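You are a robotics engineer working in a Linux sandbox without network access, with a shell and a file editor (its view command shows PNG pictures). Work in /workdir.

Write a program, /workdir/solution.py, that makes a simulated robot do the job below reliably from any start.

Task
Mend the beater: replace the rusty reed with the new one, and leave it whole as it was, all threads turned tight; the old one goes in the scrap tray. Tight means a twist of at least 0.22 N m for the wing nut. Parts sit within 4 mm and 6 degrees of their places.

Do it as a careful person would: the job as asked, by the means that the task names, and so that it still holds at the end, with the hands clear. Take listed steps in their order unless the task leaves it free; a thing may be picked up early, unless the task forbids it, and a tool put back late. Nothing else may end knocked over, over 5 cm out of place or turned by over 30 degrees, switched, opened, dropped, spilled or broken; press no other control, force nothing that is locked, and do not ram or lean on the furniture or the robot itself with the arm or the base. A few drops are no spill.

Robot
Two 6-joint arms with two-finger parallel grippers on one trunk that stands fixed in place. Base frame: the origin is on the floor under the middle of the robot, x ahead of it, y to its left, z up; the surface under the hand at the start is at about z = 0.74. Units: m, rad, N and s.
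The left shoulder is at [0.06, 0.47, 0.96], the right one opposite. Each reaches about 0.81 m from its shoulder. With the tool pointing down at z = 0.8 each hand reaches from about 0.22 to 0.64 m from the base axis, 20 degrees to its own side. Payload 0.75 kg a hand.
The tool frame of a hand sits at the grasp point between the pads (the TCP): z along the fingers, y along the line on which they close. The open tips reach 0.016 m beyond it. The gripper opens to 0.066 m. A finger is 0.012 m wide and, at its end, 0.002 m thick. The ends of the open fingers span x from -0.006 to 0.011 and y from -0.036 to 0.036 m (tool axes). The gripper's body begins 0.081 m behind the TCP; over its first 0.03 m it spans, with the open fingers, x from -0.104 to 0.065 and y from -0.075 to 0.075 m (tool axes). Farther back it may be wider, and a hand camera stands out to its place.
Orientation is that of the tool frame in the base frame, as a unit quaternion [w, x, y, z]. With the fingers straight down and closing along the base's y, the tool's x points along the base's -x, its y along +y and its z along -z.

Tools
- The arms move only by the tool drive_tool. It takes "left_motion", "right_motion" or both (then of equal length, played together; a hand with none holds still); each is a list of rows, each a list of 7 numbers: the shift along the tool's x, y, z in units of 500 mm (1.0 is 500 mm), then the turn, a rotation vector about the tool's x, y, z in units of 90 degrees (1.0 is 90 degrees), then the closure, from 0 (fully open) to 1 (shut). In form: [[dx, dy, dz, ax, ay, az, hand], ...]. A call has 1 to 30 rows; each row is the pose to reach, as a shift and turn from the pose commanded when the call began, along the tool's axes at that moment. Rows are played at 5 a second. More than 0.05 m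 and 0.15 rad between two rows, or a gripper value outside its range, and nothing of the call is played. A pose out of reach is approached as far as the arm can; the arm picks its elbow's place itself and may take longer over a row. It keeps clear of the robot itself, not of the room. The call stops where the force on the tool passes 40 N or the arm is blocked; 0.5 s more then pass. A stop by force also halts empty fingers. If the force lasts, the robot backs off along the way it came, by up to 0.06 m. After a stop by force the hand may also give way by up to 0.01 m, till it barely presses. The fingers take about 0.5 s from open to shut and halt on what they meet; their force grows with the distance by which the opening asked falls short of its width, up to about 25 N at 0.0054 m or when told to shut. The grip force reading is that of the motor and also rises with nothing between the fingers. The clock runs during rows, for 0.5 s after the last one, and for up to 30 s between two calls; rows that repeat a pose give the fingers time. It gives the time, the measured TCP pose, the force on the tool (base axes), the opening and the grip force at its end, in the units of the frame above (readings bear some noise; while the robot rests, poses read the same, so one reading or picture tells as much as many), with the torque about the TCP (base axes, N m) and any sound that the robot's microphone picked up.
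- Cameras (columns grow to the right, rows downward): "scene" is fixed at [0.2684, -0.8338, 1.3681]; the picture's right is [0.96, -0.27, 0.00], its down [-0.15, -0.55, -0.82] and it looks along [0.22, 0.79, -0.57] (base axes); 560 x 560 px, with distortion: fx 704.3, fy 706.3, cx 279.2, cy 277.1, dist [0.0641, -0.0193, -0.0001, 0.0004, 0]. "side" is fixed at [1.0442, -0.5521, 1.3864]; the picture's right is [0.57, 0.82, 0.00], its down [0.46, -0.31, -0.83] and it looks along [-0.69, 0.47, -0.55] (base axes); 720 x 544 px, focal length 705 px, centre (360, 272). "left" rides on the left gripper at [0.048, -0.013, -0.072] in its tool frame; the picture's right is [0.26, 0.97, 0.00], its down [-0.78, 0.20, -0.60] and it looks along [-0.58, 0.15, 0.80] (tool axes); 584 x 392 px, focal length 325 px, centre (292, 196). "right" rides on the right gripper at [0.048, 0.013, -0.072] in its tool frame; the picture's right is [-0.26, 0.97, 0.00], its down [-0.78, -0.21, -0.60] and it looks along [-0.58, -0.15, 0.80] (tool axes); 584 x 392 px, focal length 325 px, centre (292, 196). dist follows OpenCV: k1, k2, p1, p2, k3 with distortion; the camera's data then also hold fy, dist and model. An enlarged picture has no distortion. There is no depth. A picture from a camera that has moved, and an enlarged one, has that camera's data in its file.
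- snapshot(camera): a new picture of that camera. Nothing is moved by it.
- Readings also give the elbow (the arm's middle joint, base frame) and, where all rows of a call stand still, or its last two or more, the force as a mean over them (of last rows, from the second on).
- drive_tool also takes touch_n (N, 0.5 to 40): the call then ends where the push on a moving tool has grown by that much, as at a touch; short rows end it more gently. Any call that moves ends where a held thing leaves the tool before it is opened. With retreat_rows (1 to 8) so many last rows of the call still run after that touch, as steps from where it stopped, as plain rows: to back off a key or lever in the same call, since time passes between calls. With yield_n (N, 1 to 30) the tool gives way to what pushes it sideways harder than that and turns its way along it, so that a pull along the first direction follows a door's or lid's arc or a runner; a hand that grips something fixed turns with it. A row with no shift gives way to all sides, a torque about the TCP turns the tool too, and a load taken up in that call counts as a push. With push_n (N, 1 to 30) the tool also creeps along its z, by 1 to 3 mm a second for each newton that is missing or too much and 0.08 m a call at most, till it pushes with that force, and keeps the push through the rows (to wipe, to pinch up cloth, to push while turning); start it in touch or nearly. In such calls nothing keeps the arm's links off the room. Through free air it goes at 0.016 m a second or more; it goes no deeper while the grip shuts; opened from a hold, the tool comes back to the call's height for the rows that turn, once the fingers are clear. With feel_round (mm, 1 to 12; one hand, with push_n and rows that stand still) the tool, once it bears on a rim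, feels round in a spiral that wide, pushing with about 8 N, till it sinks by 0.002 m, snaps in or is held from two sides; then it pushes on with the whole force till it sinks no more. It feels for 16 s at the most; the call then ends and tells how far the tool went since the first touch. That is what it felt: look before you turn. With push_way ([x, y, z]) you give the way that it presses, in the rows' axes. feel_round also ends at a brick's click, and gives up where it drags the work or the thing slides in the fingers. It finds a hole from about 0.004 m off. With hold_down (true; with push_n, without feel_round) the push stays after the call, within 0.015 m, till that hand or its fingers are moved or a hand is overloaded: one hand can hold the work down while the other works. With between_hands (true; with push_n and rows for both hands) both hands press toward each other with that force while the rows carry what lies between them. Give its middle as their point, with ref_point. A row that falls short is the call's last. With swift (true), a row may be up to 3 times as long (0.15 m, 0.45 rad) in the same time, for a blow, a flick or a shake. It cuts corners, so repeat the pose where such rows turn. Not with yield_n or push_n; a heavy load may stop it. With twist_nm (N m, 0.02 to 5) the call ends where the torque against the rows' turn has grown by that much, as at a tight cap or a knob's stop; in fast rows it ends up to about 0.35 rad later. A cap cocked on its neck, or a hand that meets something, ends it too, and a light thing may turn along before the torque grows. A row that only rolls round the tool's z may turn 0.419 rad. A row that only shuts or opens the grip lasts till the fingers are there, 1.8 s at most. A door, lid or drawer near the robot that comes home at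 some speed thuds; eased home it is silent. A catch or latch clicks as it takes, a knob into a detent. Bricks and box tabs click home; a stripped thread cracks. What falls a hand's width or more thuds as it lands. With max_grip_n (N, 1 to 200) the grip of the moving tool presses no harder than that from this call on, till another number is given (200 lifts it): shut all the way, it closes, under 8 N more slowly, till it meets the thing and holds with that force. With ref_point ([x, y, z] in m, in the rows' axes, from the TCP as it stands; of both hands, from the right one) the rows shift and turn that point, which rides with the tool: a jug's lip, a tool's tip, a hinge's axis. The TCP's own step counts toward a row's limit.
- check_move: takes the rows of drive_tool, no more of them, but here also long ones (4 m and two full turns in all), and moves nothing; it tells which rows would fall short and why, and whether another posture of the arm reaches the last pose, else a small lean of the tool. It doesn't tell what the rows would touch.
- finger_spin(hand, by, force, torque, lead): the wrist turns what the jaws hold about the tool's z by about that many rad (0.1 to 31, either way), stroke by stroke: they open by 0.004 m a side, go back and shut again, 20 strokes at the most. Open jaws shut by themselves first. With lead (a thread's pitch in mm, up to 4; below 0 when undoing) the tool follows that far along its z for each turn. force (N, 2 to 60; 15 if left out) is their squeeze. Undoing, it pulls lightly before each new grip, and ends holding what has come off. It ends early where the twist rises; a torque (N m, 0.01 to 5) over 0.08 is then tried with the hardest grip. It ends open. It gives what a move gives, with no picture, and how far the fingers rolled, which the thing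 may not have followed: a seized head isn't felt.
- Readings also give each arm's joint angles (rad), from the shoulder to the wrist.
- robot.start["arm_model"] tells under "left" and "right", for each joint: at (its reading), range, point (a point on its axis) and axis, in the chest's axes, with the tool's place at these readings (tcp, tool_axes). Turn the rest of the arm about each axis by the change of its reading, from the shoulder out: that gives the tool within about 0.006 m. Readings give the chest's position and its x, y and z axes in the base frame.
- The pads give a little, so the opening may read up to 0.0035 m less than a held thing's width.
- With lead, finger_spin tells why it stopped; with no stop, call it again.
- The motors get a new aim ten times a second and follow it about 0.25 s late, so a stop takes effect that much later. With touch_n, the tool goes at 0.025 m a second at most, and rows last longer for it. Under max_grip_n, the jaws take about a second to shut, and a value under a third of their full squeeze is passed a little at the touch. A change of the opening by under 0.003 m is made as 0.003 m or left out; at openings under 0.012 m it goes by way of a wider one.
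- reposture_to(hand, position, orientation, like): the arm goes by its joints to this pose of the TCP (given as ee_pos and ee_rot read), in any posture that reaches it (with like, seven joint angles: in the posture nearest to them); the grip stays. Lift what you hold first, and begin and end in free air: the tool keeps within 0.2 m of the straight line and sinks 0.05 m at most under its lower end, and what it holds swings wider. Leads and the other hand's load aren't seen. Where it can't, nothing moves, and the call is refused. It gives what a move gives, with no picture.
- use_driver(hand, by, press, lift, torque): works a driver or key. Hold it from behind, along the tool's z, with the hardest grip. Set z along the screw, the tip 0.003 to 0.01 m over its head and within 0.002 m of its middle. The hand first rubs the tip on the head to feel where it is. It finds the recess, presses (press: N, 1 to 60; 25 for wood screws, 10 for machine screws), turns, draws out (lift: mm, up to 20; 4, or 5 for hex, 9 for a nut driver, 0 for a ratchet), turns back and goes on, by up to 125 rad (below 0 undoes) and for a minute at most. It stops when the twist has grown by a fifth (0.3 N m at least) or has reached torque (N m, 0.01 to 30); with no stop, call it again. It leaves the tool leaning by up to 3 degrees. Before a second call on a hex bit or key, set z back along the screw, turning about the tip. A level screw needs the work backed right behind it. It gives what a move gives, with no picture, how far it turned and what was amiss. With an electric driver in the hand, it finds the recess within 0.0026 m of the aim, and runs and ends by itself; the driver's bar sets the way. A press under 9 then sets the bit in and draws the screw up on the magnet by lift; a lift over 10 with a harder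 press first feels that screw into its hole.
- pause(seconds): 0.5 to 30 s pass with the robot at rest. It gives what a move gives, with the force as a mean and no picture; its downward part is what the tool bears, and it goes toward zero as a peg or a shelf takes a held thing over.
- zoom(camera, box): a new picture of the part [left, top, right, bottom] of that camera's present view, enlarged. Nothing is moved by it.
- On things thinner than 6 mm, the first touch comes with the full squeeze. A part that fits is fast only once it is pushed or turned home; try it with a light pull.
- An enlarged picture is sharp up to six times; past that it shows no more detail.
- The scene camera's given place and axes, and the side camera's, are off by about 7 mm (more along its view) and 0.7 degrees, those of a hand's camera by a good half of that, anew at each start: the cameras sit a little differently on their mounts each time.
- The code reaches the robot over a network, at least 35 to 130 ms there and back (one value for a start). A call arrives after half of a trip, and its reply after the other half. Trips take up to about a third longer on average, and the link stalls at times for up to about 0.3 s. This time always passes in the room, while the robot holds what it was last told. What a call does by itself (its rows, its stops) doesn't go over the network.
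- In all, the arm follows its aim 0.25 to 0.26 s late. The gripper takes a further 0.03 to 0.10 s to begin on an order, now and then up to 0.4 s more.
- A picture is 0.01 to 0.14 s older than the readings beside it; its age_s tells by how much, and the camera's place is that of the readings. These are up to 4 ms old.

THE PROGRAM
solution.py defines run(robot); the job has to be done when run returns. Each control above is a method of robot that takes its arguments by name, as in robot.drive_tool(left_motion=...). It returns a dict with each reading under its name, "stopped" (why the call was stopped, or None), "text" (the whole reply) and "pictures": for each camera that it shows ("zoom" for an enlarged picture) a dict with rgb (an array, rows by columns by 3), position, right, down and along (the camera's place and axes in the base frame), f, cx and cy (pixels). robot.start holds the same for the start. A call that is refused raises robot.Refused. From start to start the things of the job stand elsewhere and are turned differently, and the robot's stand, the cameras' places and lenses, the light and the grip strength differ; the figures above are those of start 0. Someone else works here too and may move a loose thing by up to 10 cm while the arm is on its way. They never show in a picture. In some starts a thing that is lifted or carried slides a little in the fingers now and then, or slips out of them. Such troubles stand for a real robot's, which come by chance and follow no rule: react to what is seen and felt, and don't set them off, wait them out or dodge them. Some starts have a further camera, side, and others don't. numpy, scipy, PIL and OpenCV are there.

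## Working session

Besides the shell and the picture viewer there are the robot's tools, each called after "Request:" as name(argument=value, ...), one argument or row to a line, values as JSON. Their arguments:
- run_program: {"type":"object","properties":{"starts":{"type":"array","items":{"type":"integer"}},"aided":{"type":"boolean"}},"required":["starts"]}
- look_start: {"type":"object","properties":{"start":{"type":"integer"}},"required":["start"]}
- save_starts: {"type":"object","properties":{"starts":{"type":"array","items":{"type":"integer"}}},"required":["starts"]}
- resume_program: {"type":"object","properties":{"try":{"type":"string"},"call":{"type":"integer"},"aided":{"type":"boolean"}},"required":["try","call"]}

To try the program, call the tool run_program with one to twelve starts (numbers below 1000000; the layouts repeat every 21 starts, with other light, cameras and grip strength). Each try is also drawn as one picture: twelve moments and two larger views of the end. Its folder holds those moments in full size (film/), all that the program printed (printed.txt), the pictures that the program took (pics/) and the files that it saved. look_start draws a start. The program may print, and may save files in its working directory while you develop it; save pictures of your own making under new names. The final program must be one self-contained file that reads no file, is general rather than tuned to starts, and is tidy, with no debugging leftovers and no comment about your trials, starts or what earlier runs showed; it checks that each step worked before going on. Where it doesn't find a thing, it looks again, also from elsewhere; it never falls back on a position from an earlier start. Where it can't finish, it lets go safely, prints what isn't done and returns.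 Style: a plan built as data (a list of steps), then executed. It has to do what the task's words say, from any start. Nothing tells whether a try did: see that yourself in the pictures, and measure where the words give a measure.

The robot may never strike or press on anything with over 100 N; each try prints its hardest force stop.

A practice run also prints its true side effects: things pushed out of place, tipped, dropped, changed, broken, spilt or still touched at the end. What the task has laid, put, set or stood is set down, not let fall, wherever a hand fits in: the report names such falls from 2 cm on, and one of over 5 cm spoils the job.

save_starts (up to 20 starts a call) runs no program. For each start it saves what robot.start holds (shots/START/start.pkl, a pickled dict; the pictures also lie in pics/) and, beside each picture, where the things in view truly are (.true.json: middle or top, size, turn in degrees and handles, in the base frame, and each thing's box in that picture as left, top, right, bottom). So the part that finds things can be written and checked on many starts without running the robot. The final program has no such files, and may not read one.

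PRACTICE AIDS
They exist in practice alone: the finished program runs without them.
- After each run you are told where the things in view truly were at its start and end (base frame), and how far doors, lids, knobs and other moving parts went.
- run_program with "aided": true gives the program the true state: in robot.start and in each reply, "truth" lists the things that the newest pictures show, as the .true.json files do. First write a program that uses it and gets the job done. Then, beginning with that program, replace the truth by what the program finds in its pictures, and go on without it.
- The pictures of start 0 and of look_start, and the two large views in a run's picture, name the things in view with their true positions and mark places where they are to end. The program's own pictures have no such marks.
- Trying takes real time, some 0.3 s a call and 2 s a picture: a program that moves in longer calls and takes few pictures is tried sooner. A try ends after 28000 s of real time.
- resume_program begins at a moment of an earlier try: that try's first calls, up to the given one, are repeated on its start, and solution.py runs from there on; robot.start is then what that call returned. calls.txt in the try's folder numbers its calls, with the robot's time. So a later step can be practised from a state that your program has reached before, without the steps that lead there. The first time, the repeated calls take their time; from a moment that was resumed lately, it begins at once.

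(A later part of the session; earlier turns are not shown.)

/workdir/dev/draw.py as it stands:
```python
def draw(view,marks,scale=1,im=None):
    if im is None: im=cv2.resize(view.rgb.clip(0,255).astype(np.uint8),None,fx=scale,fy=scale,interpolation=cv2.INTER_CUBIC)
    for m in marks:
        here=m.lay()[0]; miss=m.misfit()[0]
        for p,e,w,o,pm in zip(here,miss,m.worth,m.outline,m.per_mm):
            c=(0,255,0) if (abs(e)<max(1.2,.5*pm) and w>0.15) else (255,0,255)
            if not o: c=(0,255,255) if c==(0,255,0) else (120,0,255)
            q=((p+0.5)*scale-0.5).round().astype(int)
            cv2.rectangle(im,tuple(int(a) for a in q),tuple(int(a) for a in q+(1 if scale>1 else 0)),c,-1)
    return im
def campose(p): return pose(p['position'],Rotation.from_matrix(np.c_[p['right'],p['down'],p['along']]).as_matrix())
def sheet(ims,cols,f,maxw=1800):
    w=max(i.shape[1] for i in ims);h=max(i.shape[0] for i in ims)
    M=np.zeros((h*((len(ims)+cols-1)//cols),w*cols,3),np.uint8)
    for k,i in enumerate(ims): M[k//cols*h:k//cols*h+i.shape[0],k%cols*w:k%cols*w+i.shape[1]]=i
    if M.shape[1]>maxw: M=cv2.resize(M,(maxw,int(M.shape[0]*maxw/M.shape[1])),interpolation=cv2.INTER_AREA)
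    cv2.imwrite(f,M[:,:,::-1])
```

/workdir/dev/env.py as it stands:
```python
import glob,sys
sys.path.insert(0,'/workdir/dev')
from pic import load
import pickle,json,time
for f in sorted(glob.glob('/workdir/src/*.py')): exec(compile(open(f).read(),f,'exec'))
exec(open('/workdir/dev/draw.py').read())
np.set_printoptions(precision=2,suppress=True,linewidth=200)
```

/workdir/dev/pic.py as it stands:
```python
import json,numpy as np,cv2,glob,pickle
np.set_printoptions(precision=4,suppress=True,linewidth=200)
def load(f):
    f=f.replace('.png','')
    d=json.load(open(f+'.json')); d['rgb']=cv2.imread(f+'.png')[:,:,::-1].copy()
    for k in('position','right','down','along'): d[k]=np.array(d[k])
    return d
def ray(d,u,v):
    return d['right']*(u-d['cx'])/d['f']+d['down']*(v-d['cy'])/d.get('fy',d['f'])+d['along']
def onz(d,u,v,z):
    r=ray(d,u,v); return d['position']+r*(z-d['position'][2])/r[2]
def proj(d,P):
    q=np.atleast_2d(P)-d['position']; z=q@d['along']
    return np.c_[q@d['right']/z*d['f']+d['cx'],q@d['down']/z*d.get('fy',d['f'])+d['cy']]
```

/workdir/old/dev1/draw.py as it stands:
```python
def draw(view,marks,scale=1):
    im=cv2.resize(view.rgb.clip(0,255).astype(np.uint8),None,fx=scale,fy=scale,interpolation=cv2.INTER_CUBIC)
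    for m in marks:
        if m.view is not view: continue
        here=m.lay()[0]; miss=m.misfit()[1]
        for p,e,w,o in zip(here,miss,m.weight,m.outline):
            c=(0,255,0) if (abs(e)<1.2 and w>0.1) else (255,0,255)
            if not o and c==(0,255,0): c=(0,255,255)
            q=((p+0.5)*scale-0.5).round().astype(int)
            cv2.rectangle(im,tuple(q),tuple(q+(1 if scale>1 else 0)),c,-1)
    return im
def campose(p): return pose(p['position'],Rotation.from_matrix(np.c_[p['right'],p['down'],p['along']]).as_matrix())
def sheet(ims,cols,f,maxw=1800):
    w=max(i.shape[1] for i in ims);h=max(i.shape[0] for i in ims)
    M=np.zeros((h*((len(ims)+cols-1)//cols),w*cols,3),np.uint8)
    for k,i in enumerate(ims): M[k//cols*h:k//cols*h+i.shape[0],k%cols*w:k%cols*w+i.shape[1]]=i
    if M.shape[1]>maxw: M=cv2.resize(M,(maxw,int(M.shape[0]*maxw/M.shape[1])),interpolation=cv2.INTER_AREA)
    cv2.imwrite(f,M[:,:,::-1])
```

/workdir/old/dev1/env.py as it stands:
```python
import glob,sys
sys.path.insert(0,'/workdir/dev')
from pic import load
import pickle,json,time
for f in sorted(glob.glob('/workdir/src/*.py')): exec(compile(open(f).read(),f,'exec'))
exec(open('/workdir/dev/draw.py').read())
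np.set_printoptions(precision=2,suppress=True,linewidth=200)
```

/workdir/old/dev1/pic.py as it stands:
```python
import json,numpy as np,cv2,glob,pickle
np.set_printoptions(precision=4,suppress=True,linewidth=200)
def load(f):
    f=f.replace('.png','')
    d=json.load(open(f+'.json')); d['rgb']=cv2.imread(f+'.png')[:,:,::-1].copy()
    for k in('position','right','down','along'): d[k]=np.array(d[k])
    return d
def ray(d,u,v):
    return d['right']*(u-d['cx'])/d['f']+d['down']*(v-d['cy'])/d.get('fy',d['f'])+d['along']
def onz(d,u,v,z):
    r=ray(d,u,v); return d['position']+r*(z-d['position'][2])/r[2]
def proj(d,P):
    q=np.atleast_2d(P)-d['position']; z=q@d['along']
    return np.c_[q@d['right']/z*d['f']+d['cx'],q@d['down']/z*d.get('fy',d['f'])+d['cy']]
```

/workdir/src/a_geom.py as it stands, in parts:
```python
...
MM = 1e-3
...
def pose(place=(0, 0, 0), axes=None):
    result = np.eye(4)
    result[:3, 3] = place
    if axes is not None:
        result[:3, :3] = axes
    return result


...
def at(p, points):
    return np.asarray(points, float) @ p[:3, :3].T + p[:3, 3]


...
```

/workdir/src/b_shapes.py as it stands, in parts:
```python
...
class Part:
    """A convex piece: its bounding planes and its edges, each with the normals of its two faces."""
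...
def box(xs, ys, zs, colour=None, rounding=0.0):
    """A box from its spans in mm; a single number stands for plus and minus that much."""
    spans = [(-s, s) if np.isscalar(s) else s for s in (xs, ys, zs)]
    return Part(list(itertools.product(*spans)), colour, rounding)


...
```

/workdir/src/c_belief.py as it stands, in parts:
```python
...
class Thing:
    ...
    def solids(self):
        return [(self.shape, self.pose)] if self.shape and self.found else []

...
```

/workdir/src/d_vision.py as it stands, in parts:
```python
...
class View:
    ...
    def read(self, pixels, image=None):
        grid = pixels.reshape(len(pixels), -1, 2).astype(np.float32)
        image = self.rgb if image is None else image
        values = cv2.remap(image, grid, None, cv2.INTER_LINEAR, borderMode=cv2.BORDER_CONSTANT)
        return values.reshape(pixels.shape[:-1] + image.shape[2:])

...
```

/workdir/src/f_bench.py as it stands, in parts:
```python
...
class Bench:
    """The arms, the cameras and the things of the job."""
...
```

Request:
resume_program(
  try="runs/006_start18",
  call=134,
  aided=true,
)

```text
start 18: the program ran to its end; ended at 282 s after 50 calls; force stops 0; side effects: rd nut is still touched; picture: runs/007_start18/film.png
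truly, at the start (base frame, m): new reed middle [0.367, -0.22, 0.795], turned 2.0 degrees; reed cap middle [0.41, -0.005, 0.863], turned -90.0 degrees; wing nut middle [0.41, 0.124, 0.885], turned -90.0 degrees; wing nut middle [0.41, -0.134, 0.885], turned -90.0 degrees; rusty reed middle [0.41, -0.005, 0.815], turned -90.0 degrees; scrap top [0.428, 0.286, 0.744], turned -89.0 degrees; reed block middle [0.367, -0.22, 0.754], turned -88.0 degrees; loom beater middle [0.41, -0.005, 0.813], turned -90.0 degrees; scrap tray middle [0.428, 0.286, 0.752], turned -89.0 degrees; wick pin middle [0.491, 0.441, 0.811], turned -90.0 degrees; beater leaflet middle [0.644, -0.021, 0.873], turned -96.0 degrees; star knob middle [0.39, 0.43, 0.75], turned -90.0 degrees; wick pin middle [0.491, 0.489, 0.811], turned -90.0 degrees
truly, at the end (base frame, m): new reed middle [0.367, -0.22, 0.795], turned 2.0 degrees; reed cap middle [0.414, -0.008, 0.863], turned -88.0 degrees; wing nut middle [0.41, 0.121, 0.885], turned -88.0 degrees; wing nut middle [0.418, -0.137, 0.897], turned -108.0 degrees; rusty reed middle [0.414, -0.009, 0.815], turned -88.0 degrees; scrap top [0.428, 0.286, 0.744], turned -89.0 degrees; reed block middle [0.367, -0.22, 0.754], turned -88.0 degrees; loom beater middle [0.414, -0.008, 0.813], turned -88.0 degrees; beater leaflet middle [0.644, -0.021, 0.873], turned -96.0 degrees; wick pin middle [0.491, 0.441, 0.811], turned -90.0 degrees; wick pin middle [0.491, 0.489, 0.811], turned -90.0 degrees; star knob middle [0.39, 0.43, 0.75], turned -90.0 degrees; scrap tray middle [0.428, 0.286, 0.752], turned -89.0 degrees; star knob middle [0.39, 0.5, 0.75], turned -90.0 degrees; wick bar middle [0.27, 0.535, 0.746], turned -90.0 degrees
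[6.3, 5.2, -1.2] Tz 0.02 [409, 121, 885]-88/0 [418, -137, 891]72/0 [414, -8, 813]-88/0
stroke 16 162 t 250.9 [-1.07 -0.53  1.27 -0.46  0.2   0.71] w 0.0515 F [4.3, 5.3, -0.4] Tz 0.01 [409, 121, 885]-88/0 [418, -137, 891]-108/0 [414, -8, 813]-88/0
stroke 17 163 t 256.3 [-0.54 -0.1   1.92 -0.28  0.01  0.59] w 0.0518 F [5.5, 5.9, -1.5] Tz 0.0 [410, 121, 885]-88/0 [417, -137, 891]72/0 [414, -8, 813]-88/0
nut [  -0.   -129.    142.66    0.      0.    -14.26] frame [412.56   0.12 737.5   -0.    -0.     2.47]
settle 0.83 0
saved 164
stroke 18 165 t 259.9 [-0.88  0.3   1.51 -0.3  -0.2   0.32] w 0.0387 F [5.9, 7.4, 0.1] Tz -0.03 [410, 121, 885]-88/0 [418, -137, 891]-108/1 [414, -8, 813]-88/0
  lifted 166 t 261.3 [-0.17 -0.53  3.02 -0.06  0.1  -0.05] w 0.0387 F [1.0, 0.3, -6.2] Tz -0.05 [410, 121, 885]-88/0 [417, -137, 894]-108/1 [414, -8, 813]-88/0
  lowered 168 t 262.4 [-0.04 -0.05  0.81  0.15 -0.16 -0.28] w 0.0387 F [-0.1, 0.7, 2.0] Tz 0.01 [410, 121, 885]-88/0 [418, -137, 892]-108/0 [414, -8, 813]-88/0
nut [  -0.   -129.    142.92    0.      0.    -14.75] frame [412.58   0.07 737.48  -0.    -0.     2.35]
settle 0.86 0
stroke 19 172 t 269.2 [ 0.16  0.33 -0.46 -0.11 -0.37  0.46] w 0.0387 F [4.6, 4.5, 5.2] Tz 0.0 [410, 121, 885]-88/0 [418, -136, 891]71/0 [414, -8, 813]-88/0
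  lifted 173 t 270.4 [-0.79 -0.68  3.4  -0.01  0.01 -0.11] w 0.0387 F [2.3, 1.6, -4.7] Tz 0.03 [410, 121, 885]-88/0 [417, -137, 895]71/0 [414, -8, 813]-88/0
  lowered 175 t 271.5 [ 0.29  0.38  3.2   0.32 -0.34  0.29] w 0.0387 F [-0.4, 0.3, 4.6] Tz 0.01 [410, 121, 885]-88/0 [418, -136, 894]72/0 [414, -8, 813]-88/0
nut [  -0.   -129.    143.42    0.      0.    -14.75] frame [412.73  -0.02 737.49  -0.    -0.     2.4 ]
settle 0.48 3
stroke 20 182 t 281.2 [-0.11  0.7   1.02 -0.27 -0.27 -0.34] w 0.0387 F [-6.8, -6.5, 1.5] Tz -0.03 [410, 121, 885]-88/0 [419, -136, 891]-108/0 [414, -8, 813]-88/0
  lifted 183 t 282.4 [-0.6  -0.56  5.64 -0.21 -0.13 -0.01] w 0.0387 F [1.7, 1.9, -3.4] Tz 0.04 [410, 121, 885]-88/0 [418, -137, 897]-108/1 [414, -8, 813]-88/0
off
real [('snap', 1.0), ('driv', 0.7), ('driv', 0.6), ('driv', 0.7), ('driv', 0.7), ('driv', 7.0), ('driv', 6.2), ('driv', 7.6), ('snap', 1.0), ('driv', 1.7), ('driv', 1.0), ('driv', 1.0), ('driv', 1.1), ('driv', 6.2), ('driv', 7.2), ('driv', 6.1), ('snap', 1.9), ('driv', 1.4), ('driv', 0.7), ('driv', 0.8), ('driv', 0.9), ('driv', 6.9), ('driv', 6.7), ('driv', 7.4), ('snap', 1.2), ('driv', 1.2), ('driv', 6.5), ('driv', 7.0), ('driv', 7.6), ('snap', 1.2)]
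```

```bash
cd /workdir; ls runs; cat runs/007*/printed.txt | head -40 | cut -c1-220
```

```text
003_start0
004_start18
005_start18
005_start6
006_start18
007_start18
[ WARN:0@257.241] global loadsave.cpp:1063 imwrite_ Unsupported depth image for selected encoder is fallbacked to CV_8U.
nut [   0.   -129.    136.95    0.      0.     -2.75] frame [412.86   0.45 737.51  -0.    -0.     2.15]
settle 2.1 4
stroke 6 140 t 186.7 [ 2.42 -0.01  4.3  -0.49  0.55  0.27] w 0.0518 F [-6.3, -6.8, -1.2] Tz 0.02 [409, 121, 885]-88/0 [417, -137, 888]-92/0 [413, -8, 813]-88/0
stroke 7 141 t 192.1 [ 3.48  1.12  4.58 -0.19  0.24  0.39] w 0.0518 F [0.2, 0.8, 1.7] Tz -0.01 [409, 121, 885]-88/0 [417, -137, 889]87/0 [413, -8, 813]-88/0
stroke 8 142 t 197.5 [ 3.26  1.62  4.86 -0.21  0.09  0.41] w 0.0518 F [-2.4, -2.6, 0.4] Tz 0.02 [409, 122, 885]-88/0 [418, -136, 889]-94/0 [413, -7, 813]-88/0
nut [   0.   -129.    138.32    0.      0.     -5.62] frame [412.54   0.54 737.5   -0.    -0.     2.32]
settle 0.99 4
stroke 9 148 t 207.3 [-0.06  1.13  1.49 -1.15  1.28  0.95] w 0.0518 F [0.3, 0.4, 2.1] Tz 0.01 [409, 122, 885]-88/0 [418, -136, 890]84/0 [413, -7, 813]-88/0
stroke 10 149 t 212.8 [ 0.88  0.44  0.78 -1.18  1.16  0.66] w 0.0518 F [-4.1, -3.5, 0.2] Tz 0.05 [409, 122, 885]-88/0 [418, -136, 890]-97/0 [413, -7, 813]-88/0
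stroke 11 150 t 218.3 [ 0.41  1.    0.33 -1.22  1.19  0.86] w 0.0518 F [-2.7, -2.5, 0.6] Tz 0.01 [409, 122, 885]-88/0 [418, -136, 891]82/0 [413, -7, 813]-88/0
nut [  -0.   -129.    139.72    0.      0.    -10.27] frame [412.73   0.56 737.5   -0.    -0.     2.32]
settle 1.4 4
stroke 12 156 t 227.8 [ 0.4   0.49 -0.07 -1.55  1.2   0.34] w 0.0518 F [0.3, 1.0, 2.2] Tz -0.02 [409, 121, 885]-88/0 [418, -137, 891]-102/0 [413, -8, 813]-88/0
stroke 13 157 t 233.0 [ 0.61  0.64 -0.25 -1.57  1.38  0.67] w 0.0518 F [-1.9, -0.9, 0.3] Tz 0.0 [409, 121, 885]-88/0 [417, -137, 891]75/0 [414, -8, 813]-88/0
stroke 14 158 t 238.4 [ 0.36  1.11 -1.23 -1.65  1.29  0.69] w 0.0515 F [-1.7, -1.9, -0.5] Tz 0.02 [409, 121, 885]-88/0 [418, -136, 891]-106/0 [414, -8, 813]-88/0
nut [  -0.   -129.    141.17    0.      0.    -14.25] frame [412.6    0.17 737.5   -0.    -0.     2.37]
settle 0.66 1
stroke 15 161 t 245.2 [ 0.16  0.19  1.49 -0.36 -0.06  0.52] w 0.0518 F [6.3, 5.2, -1.2] Tz 0.02 [409, 121, 885]-88/0 [418, -137, 891]72/0 [414, -8, 813]-88/0
stroke 16 162 t 250.9 [-1.07 -0.53  1.27 -0.46  0.2   0.71] w 0.0515 F [4.3, 5.3, -0.4] Tz 0.01 [409, 121, 885]-88/0 [418, -137, 891]-108/0 [414, -8, 813]-88/0
stroke 17 163 t 256.3 [-0.54 -0.1   1.92 -0.28  0.01  0.59] w 0.0518 F [5.5, 5.9, -1.5] Tz 0.0 [410, 121, 885]-88/0 [417, -137, 891]72/0 [414, -8, 813]-88/0
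nut [  -0.   -129.    142.66    0.      0.    -14.26] frame [412.56   0.12 737.5   -0.    -0.     2.47]
settle 0.83 0
saved 164
stroke 18 165 t 259.9 [-0.88  0.3   1.51 -0.3  -0.2   0.32] w 0.0387 F [5.9, 7.4, 0.1] Tz -0.03 [410, 121, 885]-88/0 [418, -137, 891]-108/1 [414, -8, 813]-88/0
  lifted 166 t 261.3 [-0.17 -0.53  3.02 -0.06  0.1  -0.05] w 0.0387 F [1.0, 0.3, -6.2] Tz -0.05 [410, 121, 885]-88/0 [417, -137, 894]-108/1 [414, -8, 813]-88/0
  lowered 168 t 262.4 [-0.04 -0.05  0.81  0.15 -0.16 -0.28] w 0.0387 F [-0.1, 0.7, 2.0] Tz 0.01 [410, 121, 885]-88/0 [418, -137, 892]-108/0 [414, -8, 813]-88/0
nut [  -0.   -129.    142.92    0.      0.    -14.75] frame [412.58   0.07 737.48  -0.    -0.     2.35]
settle 0.86 0
stroke 19 172 t 269.2 [ 0.16  0.33 -0.46 -0.11 -0.37  0.46] w 0.0387 F [4.6, 4.5, 5.2] Tz 0.0 [410, 121, 885]-88/0 [418, -136, 891]71/0 [414, -8, 813]-88/0
  lifted 173 t 270.4 [-0.79 -0.68  3.4  -0.01  0.01 -0.11] w 0.0387 F [2.3, 1.6, -4.7] Tz 0.03 [410, 121, 885]-88/0 [417, -137, 895]71/0 [414, -8, 813]-88/0
  lowered 175 t 271.5 [ 0.29  0.38  3.2   0.32 -0.34  0.29] w 0.0387 F [-0.4, 0.3, 4.6] Tz 0.01 [410, 121, 885]-88/0 [418, -136, 894]72/0 [414, -8, 813]-88/0
nut [  -0.   -129.    143.42    0.      0.    -14.75] frame [412.73  -0.02 737.49  -0.    -0.     2.4 ]
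settle 0.48 3
stroke 20 182 t 281.2 [-0.11  0.7   1.02 -0.27 -0.27 -0.34] w 0.0387 F [-6.8, -6.5, 1.5] Tz -0.03 [410, 121, 885]-88/0 [419, -136, 891]-108/0 [414, -8, 813]-88/0
  lifted 183 t 282.4 [-0.6  -0.56  5.64 -0.21 -0.13 -0.01] w 0.0387 F [1.7, 1.9, -3.4] Tz 0.04 [410, 121, 885]-88/0 [418, -137, 897]-108/1 [414, -8, 813]-88/0
off
real [('snap', 1.0), ('driv', 0.7), ('driv', 0.6), ('driv', 0.7), ('driv', 0.7), ('driv', 7.0), ('driv', 6.2), ('driv', 7.6), ('snap', 1.0), ('driv', 1.7), ('driv', 1.0), ('driv', 1.0), ('driv', 1.1), ('driv', 6.2), ('dr
```

```bash
cd /workdir; cat > /tmp/t2.py <<'E'
exec(open('/workdir/dev/env.py').read())
from pic import ray,proj
def wire(im,d,shape,where,c):
    for p in shape:
        e=Part(p.corners/MM,'x').edges
        for a,b in e[:,:2]:
            P=at(where,a+np.linspace(0,1,30)[:,None]*(b-a)); P=P[(P-d['position'])@d['along']>.03]
            if len(P)>1: cv2.polylines(im,[proj(d,P).round().clip(-9999,9999).astype(np.int32)],False,c,1)
class R: pass
ims=[]
for i,cam in((0,'side'),(7,'scene'),(10,'scene'),(19,'scene'),(9,'scene'),(18,'side')):
    r=R(); r.start=pickle.load(open(f'shots/{i}/start.pkl','rb')); b=Bench(r); d=r.start['pictures'][cam]; im=(255*(d['rgb']/255.)**.6).astype(np.uint8).copy()
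    for a in b.arms:
        for t in [a]+a.fingers:
            for sh,w in t.solids(): wire(im,d,sh,w,(0,255,0))
    wire(im,d,[box((-100,160),560,(790,833))],pose(),(255,0,0)); ims.append(im)
sheet(ims,3,'/tmp/m.png',2000)
E
python /tmp/t2.py
```

```text
(no output)
```

```bash
cd /workdir; ls; wc -l src/*.py dev/*.py; cat build.py; cat src/a_geom.py src/b_shapes.py
```

```text
build.py
dev
mont.py
old
pics
runs
shots
solution.py
src
start0
summ.py
   88 src/a_geom.py
   69 src/b_shapes.py
   89 src/c_belief.py
  248 src/d_vision.py
  229 src/e_arm.py
   96 src/f_bench.py
   27 dev/calib1.py
   32 dev/calib2.py
   17 dev/draw.py
   29 dev/e1.py
   48 dev/e2.py
   43 dev/e3.py
   31 dev/e4.py
    7 dev/env.py
   56 dev/harness.py
   14 dev/pic.py
   45 dev/shapefit.py
   40 dev/xlib.py
 1208 total
import sys,glob,base64
src=''.join(open(f).read() for f in sorted(glob.glob('/workdir/src/*.py')))
if len(sys.argv)>1:
    src+=open('/workdir/dev/harness.py').read()+open('/workdir/dev/draw.py').read()
    if len(sys.argv)>2: src+='STATE=%r\n'%base64.b64encode(open(sys.argv[2],'rb').read()).decode()
    else: src+='STATE=None\n'
    src+=open('/workdir/dev/'+sys.argv[1]).read()
open('/workdir/solution.py','w').write(src); compile(src,'s','exec'); print(len(src.splitlines()),'lines')
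import itertools

import cv2
import numpy as np
from scipy.linalg import block_diag
from scipy.spatial import ConvexHull
from scipy.spatial.transform import Rotation

MM = 1e-3
DEG = np.pi / 180
X, Y, Z = np.eye(3)


class Trouble(Exception):
    """A step did not work."""


# ---------------------------------------------------------------- poses

def turn(vector):
    return cv2.Rodrigues(np.array(vector, float))[0]


def turn_of(matrix):
    return Rotation.from_matrix(matrix[:3, :3]).as_rotvec()


def pose(place=(0, 0, 0), axes=None):
    result = np.eye(4)
    result[:3, 3] = place
    if axes is not None:
        result[:3, :3] = axes
    return result


def turned(vector):
    return pose(axes=turn(vector))


def flat(x, y, z, yaw):
    return pose((x, y, z), turn(Z * yaw))


def inv(p):
    return pose(-p[:3, :3].T @ p[:3, 3], p[:3, :3].T)


def at(p, points):
    return np.asarray(points, float) @ p[:3, :3].T + p[:3, 3]


def nudged(p, step):
    """The pose shifted by step[:3] and turned about its own origin by step[3:] (outer axes)."""
    return pose(p[:3, 3] + step[:3], turn(step[3:]) @ p[:3, :3])


def gap(a, b):
    """The step that takes pose a to pose b."""
    return np.r_[b[:3, 3] - a[:3, 3], turn_of(b[:3, :3] @ a[:3, :3].T)]


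def raised(p, height):
    return pose(Z * height) @ p


def yaw_of(p):
    return np.arctan2(p[1, 0], p[0, 0])


def tilt_of(p):
    return np.arccos(np.clip(p[2, 2], -1, 1))


def wrapped(angle, period=2 * np.pi):
    return (angle + period / 2) % period - period / 2


def norm(v):
    return float(np.linalg.norm(v))


def unit(v):
    return v / np.maximum(np.linalg.norm(v, axis=-1, keepdims=True), 1e-12)


def doubts(across=0.0, up=0.0, tilt=0.0, yaw=0.0):
    """Standard deviations of a pose, from mm and degrees."""
    return np.array([across * MM, across * MM, up * MM, tilt * DEG, tilt * DEG, yaw * DEG])


# ---------------------------------------------------------------- shapes

class Part:
    """A convex piece: its bounding planes and its edges, each with the normals of its two faces."""

    def __init__(self, corners, colour=None, rounding=0.0):
        self.corners = np.asarray(corners, float) * MM
        self.colour, self.rounding = colour, rounding * MM
        hull = ConvexHull(self.corners)
        self.planes = np.unique(hull.equations.round(6), axis=0)
        edges = []
        for i, others in enumerate(hull.neighbors if colour else ()):
            for j in others:
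                n1, n2 = hull.equations[i, :3], hull.equations[j, :3]
                if i < j and n1 @ n2 < 0.999:
                    a, b = set(hull.simplices[i]) & set(hull.simplices[j])
                    edges.append([self.corners[a], self.corners[b], n1, n2])
        self.edges = np.reshape(edges, (-1, 4, 3))


def box(xs, ys, zs, colour=None, rounding=0.0):
    """A box from its spans in mm; a single number stands for plus and minus that much."""
    spans = [(-s, s) if np.isscalar(s) else s for s in (xs, ys, zs)]
    return Part(list(itertools.product(*spans)), colour, rounding)


def rod(radius, y, zs, colour):
    angles = np.linspace(0, 2 * np.pi, 20, endpoint=False)
    return Part([(radius * np.cos(a), y + radius * np.sin(a), z) for a in angles for z in zs], colour)


def bar(low, high, colour):
    """One of a reed's two long bars, with its chamfers."""
    outline = [(6, low + 2), (6, high - 2), (4, high), (4, low)]
    return Part([(s * x, y, z) for x, z in outline for s in (-1, 1) for y in (-114, 114)], colour)


def reed_shape(colour):
    return [bar(0, 12, colour), bar(78, 90, colour), box(2, 112, (12, 78))]


def wing(side):
    outline = [(6, 3), (11.7, 3), (20, 11.5), (20, 18.1), (17.3, 20.9), (12.1, 20.9), (6, 11.7)]
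    return Part([(x, side * y, z) for y, z in outline for x in (-1.9, 1.9)], "metal", 0.4)


def finger(side):
    """A finger in the tool's frame, with the hand shut."""
    def blade(*sections):
        return [(x, side * y, z) for xs, ys, z in sections for x in xs for y in ys]
    tip, middle = ((-1.4, 8.6), (-0.4, 1.1), 15.4), ((-15.2, 16.4), (3.2, 18.9), -25)
    return [Part(blade(tip, middle), "dark"), Part(blade(middle, ((-24, 26), (3, 27), -42), ((-24, 26), (3, 27), -70)))]


# The things of the job have their origin under their middle, y along their length and z up.
FRAME = [box(45, 150.2, (0, 16.3), "wood", 1.8),
         box(17, 116, (16, 42.5), "wood", 0.6),
         box(17, (116, 142), (16, 111), "wood", 0.8),
         box(17, (-142, -116), (16, 111), "wood", 0.8),
         rod(3, 129, (111, 147), "metal"), rod(3, -129, (111, 147), "metal")]
CAP = [box(17, 146, (0, 24), "wood", 0.5)]
NUT = [rod(7.3, 0, (0, 11), "metal"), wing(1), wing(-1)]
BLOCK = [box(28, 70, (0, 10), "wood", 1), box(17, 70, (10, 28), "wood", 0.6)]
TRAY = [box(62.5, 135, (0, 25), "grey", 1)]

PALM = [box(25, 76, (-100, -66)), box(45, 38, (-215, -81)), box((-105, 66), 26, (-150, -81))]
LINKS = {1: [box((-35, 85), 45, (0, 335))], 2: [box(35, 40, (-30, 325))]}
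```

```bash
cd /workdir; cat src/c_belief.py src/d_vision.py
```

```text
# ---------------------------------------------------------------- what is known, and how well

class Belief:
    """One Gaussian over the errors of all poses: arms, cameras and things."""

    def __init__(self):
        self.things, self.cov = [], np.zeros((0, 0))

    def add(self, thing, doubt):
        thing.slot = slice(len(self.cov), len(self.cov) + len(doubt))
        self.cov = block_diag(self.cov, np.diag(np.square(doubt)))
        self.things.append(thing)

    def state(self):
        return [thing.value for thing in self.things], self.cov.copy()

    def restore(self, state, step=None):
        """Go back to an earlier state, and on from it by a step."""
        for thing, value in zip(self.things, state[0]):
            thing.value = value if step is None else thing.stepped(value, step[thing.slot])
        self.cov = state[1].copy()


class Thing:
    """A shape at an uncertain pose (its value) on the parent that carries it."""

    def __init__(self, belief, name, shape=(), parent=None, value=np.eye(4), doubt=np.zeros(6)):
        self.belief, self.name, self.shape, self.parent, self.value = belief, name, shape, parent, value
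        self.found = True
        belief.add(self, doubt)

    stepped = staticmethod(nudged)

    @property
    def pose(self):
        return self.parent.pose @ self.value if self.parent else self.value

    def own_rates(self):
        axes = self.parent.pose[:3, :3] if self.parent else np.eye(3)
        return np.block([[axes, np.cross(self.pose[:3, 3], axes.T).T], [0 * axes, axes]])

    def rates(self):
        """How it shifts (taken at the base's origin) and turns with each error."""
        rates = self.parent.rates() if self.parent else np.zeros((6, len(self.belief.cov)))
        rates[:, self.slot] = self.own_rates()
        return rates

    def rates_from(self, other):
        """The same as seen from another thing, with the shift taken at its own origin."""
        rates = self.rates() - other.rates()
        rates[:3] -= np.cross(self.pose[:3, 3], rates[3:].T).T
        return rates

    def spread_from(self, other):
        rates = self.rates_from(other)
        return np.sqrt(np.abs(np.diag(rates @ self.belief.cov @ rates.T)))

    def hang_on(self, parent):
        """From now on it rides with this parent."""
        rates, value = self.rates(), inv(parent.pose) @ self.pose
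        self.parent, self.value = parent, value
        change = np.eye(len(self.belief.cov))
        change[self.slot] = np.linalg.solve(self.own_rates(), rates - parent.rates())
        self.belief.cov = change @ self.belief.cov @ change.T

    def loosen(self, doubt):
        self.belief.cov[self.slot, self.slot] += np.diag(np.square(doubt))

    def place(self, value, doubt, parent=None):
        """Forget where it was: it is now at this pose on its parent."""
        self.parent, self.value = parent or self.parent, value
        self.belief.cov[self.slot] = self.belief.cov[:, self.slot] = 0
        self.loosen(doubt)

    def pin(self, value, doubt):
        """Take it as measured that it is at this pose on its parent; inf leaves a direction open."""
        known = np.flatnonzero(np.isfinite(doubt))
        rows, cov = self.slot.start + known, self.belief.cov
        gain = cov[:, rows] @ np.linalg.inv(cov[np.ix_(rows, rows)] + np.diag(np.square(doubt[known]) + 1e-14))
        self.belief.restore(self.belief.state(), gain @ gap(self.value, value)[known])
        self.belief.cov = cov - gain @ cov[rows]

    def solids(self):
        return [(self.shape, self.pose)] if self.shape and self.found else []

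    def rides_on(self, other):
        return self is other or bool(self.parent and self.parent.rides_on(other))


# ---------------------------------------------------------------- seeing

def likeness(colour, rgb):
    """From 0 to 1: how well pixel values go with a colour's name."""
    r, g, b = np.moveaxis(np.log(np.asarray(rgb, np.float32) + 6), -1, 0)
    green = np.minimum(g - r, g - b + 0.04)
    measure = {"wood": lambda: (r - g) / 0.12,
               "blue": lambda: (b - r - 0.2) / 0.3,
               "mat": lambda: green / 0.1,
               "metal": lambda: 1.3 - green / 0.1,
               "grey": lambda: np.minimum(1.3 - green / 0.1, 2 - np.abs(r - b) / 0.2),
               "dark": lambda: (4.5 - np.maximum(np.maximum(r, g), b)) / 0.3}[colour]()
    return np.clip(measure, 0, 1)


def blocked(eye, points, solids, swell=0.0):
    """Which of the sight lines from the eye to the points pass through one of the solids."""
    hit = np.zeros(len(points), bool)
    for shape, where in solids:
        own_eye, ways = (eye - where[:3, 3]) @ where[:3, :3], (points - eye) @ where[:3, :3]
        for part in shape:
            start = part.planes[:, :3] @ own_eye + part.planes[:, 3] - swell
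            rate = ways @ part.planes[:, :3].T
            rate[np.abs(rate) < 1e-9] = 1e-9
            share = -start / rate
            enter = np.where(rate < 0, share, 0).max(axis=1).clip(0)
            leave = np.where(rate > 0, share, 1).min(axis=1).clip(None, 1)
            hit |= enter < leave
    return hit


class View:
    """A picture, free of distortion, and the camera that took it."""

    def __init__(self, picture, camera):
        self.camera = camera
        self.focal = np.array([picture["f"], picture.get("fy", picture["f"])], float)
        self.centre = np.array([picture["cx"], picture["cy"]], float)
        rgb = np.ascontiguousarray(picture["rgb"])
        if np.any(picture.get("dist", 0)):
            lens = np.array([[self.focal[0], 0, self.centre[0]], [0, self.focal[1], self.centre[1]], [0, 0, 1]])
            rgb = cv2.undistort(rgb, lens, np.asarray(picture["dist"], float))
        self.centre -= 0.5
        self.rgb = rgb.astype(np.float32)
        self.size = np.array(rgb.shape[1::-1])
        self.blurred = {}

    def pixels(self, points, eye=None):
        local = at(inv(self.camera.pose if eye is None else eye), points)
        return local[..., :2] / np.maximum(local[..., 2:], 1e-3) * self.focal + self.centre

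    def inside(self, pixels, margin=3):
        return np.all((pixels > margin) & (pixels < self.size - 1 - margin), axis=-1)

    def read(self, pixels, image=None):
        grid = pixels.reshape(len(pixels), -1, 2).astype(np.float32)
        image = self.rgb if image is None else image
        values = cv2.remap(image, grid, None, cv2.INTER_LINEAR, borderMode=cv2.BORDER_CONSTANT)
        return values.reshape(pixels.shape[:-1] + image.shape[2:])

    def tint(self, colour, blur):
        """The blurred likeness of the picture to a colour and to the mat."""
        if (colour, blur) not in self.blurred:
            both = np.dstack([likeness(colour, self.rgb), likeness("mat", self.rgb)])
            self.blurred[colour, blur] = cv2.GaussianBlur(both, (0, 0), blur * 0.6)
        return self.blurred[colour, blur]

    def hidden(self, points, margin=0.0):
        """Which of the points the robot or a thing hides from the camera."""
        eye, hand = self.camera.pose[:3, 3], self.camera.parent
        things = [thing for thing in self.camera.belief.things if thing is not hand]
        rough = [solid for thing in things if thing.name in ROBOT_PARTS for solid in thing.solids()]
        fine = [solid for thing in things if thing.name not in ROBOT_PARTS for solid in thing.solids()]
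        return blocked(eye, points, rough, margin) | blocked(eye, points, fine, -0.1 * MM)


ROBOT_PARTS = ("left", "right", "finger")


class Marks:
    """Points on those edges of a thing that a view should show."""

    def __init__(self, view, thing, spacing=5, anywhere=False):
        self.view, self.thing = view, thing
        where = thing.pose
        eye = at(inv(where), view.camera.pose[:3, 3])
        a, b, n1, n2 = np.moveaxis(np.concatenate([part.edges for part in thing.shape]), 1, 0)
        part = np.concatenate([[i] * len(p.edges) for i, p in enumerate(thing.shape)]).astype(int)
        front1, front2 = (np.sum(unit(eye - a) * n, axis=1) for n in (n1, n2))
        outline = (front1 > 0) != (front2 > 0)
        crease = (np.minimum(front1, front2) > 0.12) & (np.sum(n1 * n2, axis=1) < 0.5)
        along, out, length = unit(b - a), unit(n1 + n2), np.linalg.norm(b - a, axis=1)
        side = unit(np.cross(along, eye - a))
        side *= np.sign(np.sum(side * out, axis=1))[:, None]
        inset = np.array([p.rounding for p in thing.shape])[part, None] * (
            np.where(outline[:, None], side, out) - n1 - n2)
        distance = np.maximum(np.linalg.norm(eye - (a + b) / 2, axis=1), 0.06)
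        counts = np.clip(length * view.focal[0] / distance / spacing, 1, 100).astype(int) * (outline | crease)
        edge = np.repeat(np.arange(len(a)), counts)
        share = (np.arange(len(edge)) - (np.cumsum(counts) - counts)[edge] + 0.5) / counts[edge]
        points = (a + inset)[edge] + (b - a)[edge] * share[:, None]
        probes = at(where, points + out[edge] * MM)
        if anywhere:
            keep = ~blocked(view.camera.pose[:3, 3], probes, [(thing.shape, where)], -0.1 * MM)
        else:
            keep = view.inside(view.pixels(probes), 5)
            keep[keep] = ~view.hidden(probes[keep], 0 if thing.name == "finger" else 0.7 * MM)
        self.edge, self.points, self.count = edge[keep], points[keep], int(keep.sum())
        self.along, self.side, self.outline = along[self.edge], side[self.edge], outline[self.edge]
        self.colours = np.array([p.colour for p in thing.shape])[part[self.edge]]

    def lay(self):
        """Their pixels, with unit steps along the edge and outward across it."""
        steps = np.stack([0 * self.along, self.along, self.side]) * 1e-4
        here, ahead, out = self.view.pixels(at(self.thing.pose, self.points + steps))
        tangent = unit(ahead - here)
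        normal = tangent[:, ::-1] * (1, -1)
        return here, tangent, normal * np.sign(np.sum(normal * (out - here), axis=1))[:, None]

    def match(self, reach):
        """Look for each point's edge in the picture, up to so many pixels across it."""
        here, tangent, self.normal = self.lay()
        steps = np.arange(-reach - 4, reach + 4.1, 0.5)
        grid = (here[:, None, None] + self.normal[:, None, None] * steps[:, None, None]
                + tangent[:, None, None] * np.array([-2, -0.7, 0.7, 2])[:, None])
        profile = self.view.read(np.clip(grid, 0, self.view.size - 1)).mean(axis=2)
        smooth = cv2.GaussianBlur(profile, (5, 1), 1.0)
        slope = np.linalg.norm(smooth[:, 9:-7] - smooth[:, 7:-9], axis=2)
        inner, outer = profile[:, 3:-13], profile[:, 13:-3]
        strength = np.linalg.norm(np.log(inner + 12) - np.log(outer + 12), axis=2)
        worth = np.minimum(slope / 8, 1) * (0.3 + np.tanh(strength / 0.4)) * (1 + slope / 200)
        for colour in set(self.colours):
            mine = self.colours == colour
            worth[mine] *= 0.05 + 0.95 * likeness(colour, inner[mine])
            if colour in ("wood", "blue", "grey"):
                worth[mine & self.outline] *= 1 - 0.5 * likeness(colour, outer[mine & self.outline])
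        peak = (slope[:, 1:-1] >= slope[:, :-2]) & (slope[:, 1:-1] > slope[:, 2:])
        worth = worth[:, 1:-1] * peak
        best = np.argmax(worth * np.exp(-0.5 * (steps[9:-9] / (0.8 * reach)) ** 2), axis=1)
        row = np.arange(self.count)
        low, top, high = (slope[row, best + k] for k in range(3))
        offset = steps[9:-9][best] + 0.25 * np.clip((low - high) / np.minimum(low - 2 * top + high, -1e-6), -1, 1)
        self.target = here + self.normal * offset[:, None]
        self.worth = np.clip(worth[row, best] - 0.1, 0, 1)

    def misfit(self):
        """Pixels by which the points miss their edges, how that changes with the thing's pose, and their weights."""
        camera, where = self.view.camera.pose, self.thing.pose
        points = at(where, self.points)
        local = at(inv(camera), points)
        miss = np.sum((self.view.pixels(points) - self.target) * self.normal, axis=1)
        across = self.normal * self.view.focal / local[:, 2:]
        rate = np.c_[across, -np.sum(across * local[:, :2], axis=1) / local[:, 2]] @ camera[:3, :3].T
        self.per_mm = self.view.focal[0] / local[:, 2] * MM
        shared = np.bincount(self.edge)[self.edge] * (0.2 ** 2 + (0.15 * self.per_mm) ** 2) / 2
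        weight = self.worth * np.where(self.outline, 1, 0.5) / (0.5 ** 2 + shared)
        return miss, np.c_[rate, np.cross(points - where[:3, 3], rate)], weight

    def hits(self):
        """For each point of the outline, whether it lies on an edge of the picture."""
        miss = self.misfit()[0]
        return ((np.abs(miss) < np.maximum(1.2, 0.5 * self.per_mm)) & (self.worth > 0.15))[self.outline]


class Sighting:
    """The belief as it would be if these things show in the view near where a step of the errors takes them."""

    def __init__(self, view, things, step, reach):
        belief = view.camera.belief
        before = belief.state()
        self.marks, self.surprise, cov = [], 0.0, before[1]
        for reach in (reach, max(0.6 * reach, 3), 3, 2.5):
            belief.restore(before, step)
            self.marks = [marks for marks in (Marks(view, thing) for thing in things) if marks.count]
            for marks in self.marks:
                marks.match(reach)
            for _ in range(3 if self.marks else 0):
                info, pull = np.zeros_like(cov), np.zeros(len(cov))
                for marks in self.marks:
                    miss, rate, weight = marks.misfit()
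                    weight /= (1 + (miss / (0.3 * reach)) ** 2) ** 2
                    rates = marks.thing.rates_from(view.camera)
                    info += rates.T @ (rate.T * weight @ rate) @ rates
                    pull -= rates.T @ (rate.T @ (miss * weight))
                keep = np.linalg.inv(np.eye(len(cov)) + info @ before[1])
                force = keep @ (info @ step + pull)
                step, cov = before[1] @ force, before[1] @ keep
                self.surprise = float(step @ force)
                belief.restore(before, step)
        hits = np.concatenate([marks.hits() for marks in self.marks] + [[]])
        self.count, self.share = len(hits), hits.sum() / max(len(hits), 1)
        self.score = hits.sum() - 0.6 * (len(hits) - hits.sum()) - 0.5 * self.surprise
        self.state = belief.state()[0], (cov + cov.T) / 2
        belief.restore(before)


def guesses(view, things, keep=3):
    """Steps of the errors to begin a fit from: none, and where that is too unsure, the best by the colours."""
    cov, pivot = view.camera.belief.cov, things[0].pose[:3, 3]
    rates = things[0].rates_from(view.camera)
    spread = rates @ cov @ rates.T + 1e-12 * np.eye(6)
    root, chance = np.linalg.cholesky(spread), np.random.default_rng(0)
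    marks = [m for m in (Marks(view, thing, 9, anywhere=True) for thing in things) if m.count]
    points = np.concatenate([at(m.thing.pose, m.points[m.outline]) for m in marks])
    normals = np.concatenate([m.lay()[2][m.outline] for m in marks])
    colours = np.concatenate([m.colours[m.outline] for m in marks])
    some = chance.permutation(len(points))[:90]
    points, normals, colours = points[some], normals[some], colours[some]

    def pixels(draws):
        steps = draws @ root.T
        axes = Rotation.from_rotvec(steps[:, 3:]).as_matrix()
        return view.pixels((points - pivot) @ axes.transpose(0, 2, 1) + pivot + steps[:, None, :3])

    def rated(draws, blur):
        here, score = pixels(draws), -0.15 * np.sum(draws ** 2, axis=1)
        for colour in set(colours):
            mine, image = colours == colour, view.tint(colour, blur)
            inner, outer = (view.read(here[:, mine] + s * blur * normals[mine], image) for s in (-1, 1))
            score += np.sum(inner[..., 0] * (1.05 - outer[..., 0] + 0.6 * outer[..., 1]), axis=1)
        return here, score

    draws = chance.normal(size=(40, 6))
    unsure = np.median(np.linalg.norm(pixels(draws) - pixels(0 * draws[:1]), axis=2))
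    found = [(np.zeros(len(cov)), float(np.clip(2.5 * unsure, 3, 8)))]
    if unsure < 2.5:
        return found
    size = np.ptp(view.pixels(points), axis=0).max()
    blur = int(np.clip(min(unsure / 3, size / 6), 2, 12))
    draws = 1.25 * chance.normal(size=(int(np.clip(150 * (unsure / blur) ** 2, 600, 9000)), 6))
    here, score = rated(draws, blur)
    for _ in range(keep):
        best = np.argmax(score)
        score[np.abs(here - here[best]).mean(axis=(1, 2)) < 1.5 * blur] = -np.inf
        draw = draws[best]
        for fine in (blur, max(blur // 2, 2), max(blur // 3, 2), 2):
            near = draw + chance.normal(size=(250, 6)) * min(1.2 * fine / unsure, 0.6)
            near[0] = draw
            draw = near[np.argmax(rated(near, fine)[1])]
        found.append((cov @ rates.T @ np.linalg.solve(spread, root @ draw), 5.0))
    return found


def sight(view, things):
    """The best sighting of things that belong together."""
    return max((Sighting(view, things, step, reach) for step, reach in guesses(view, things)), key=lambda s: s.score)
```

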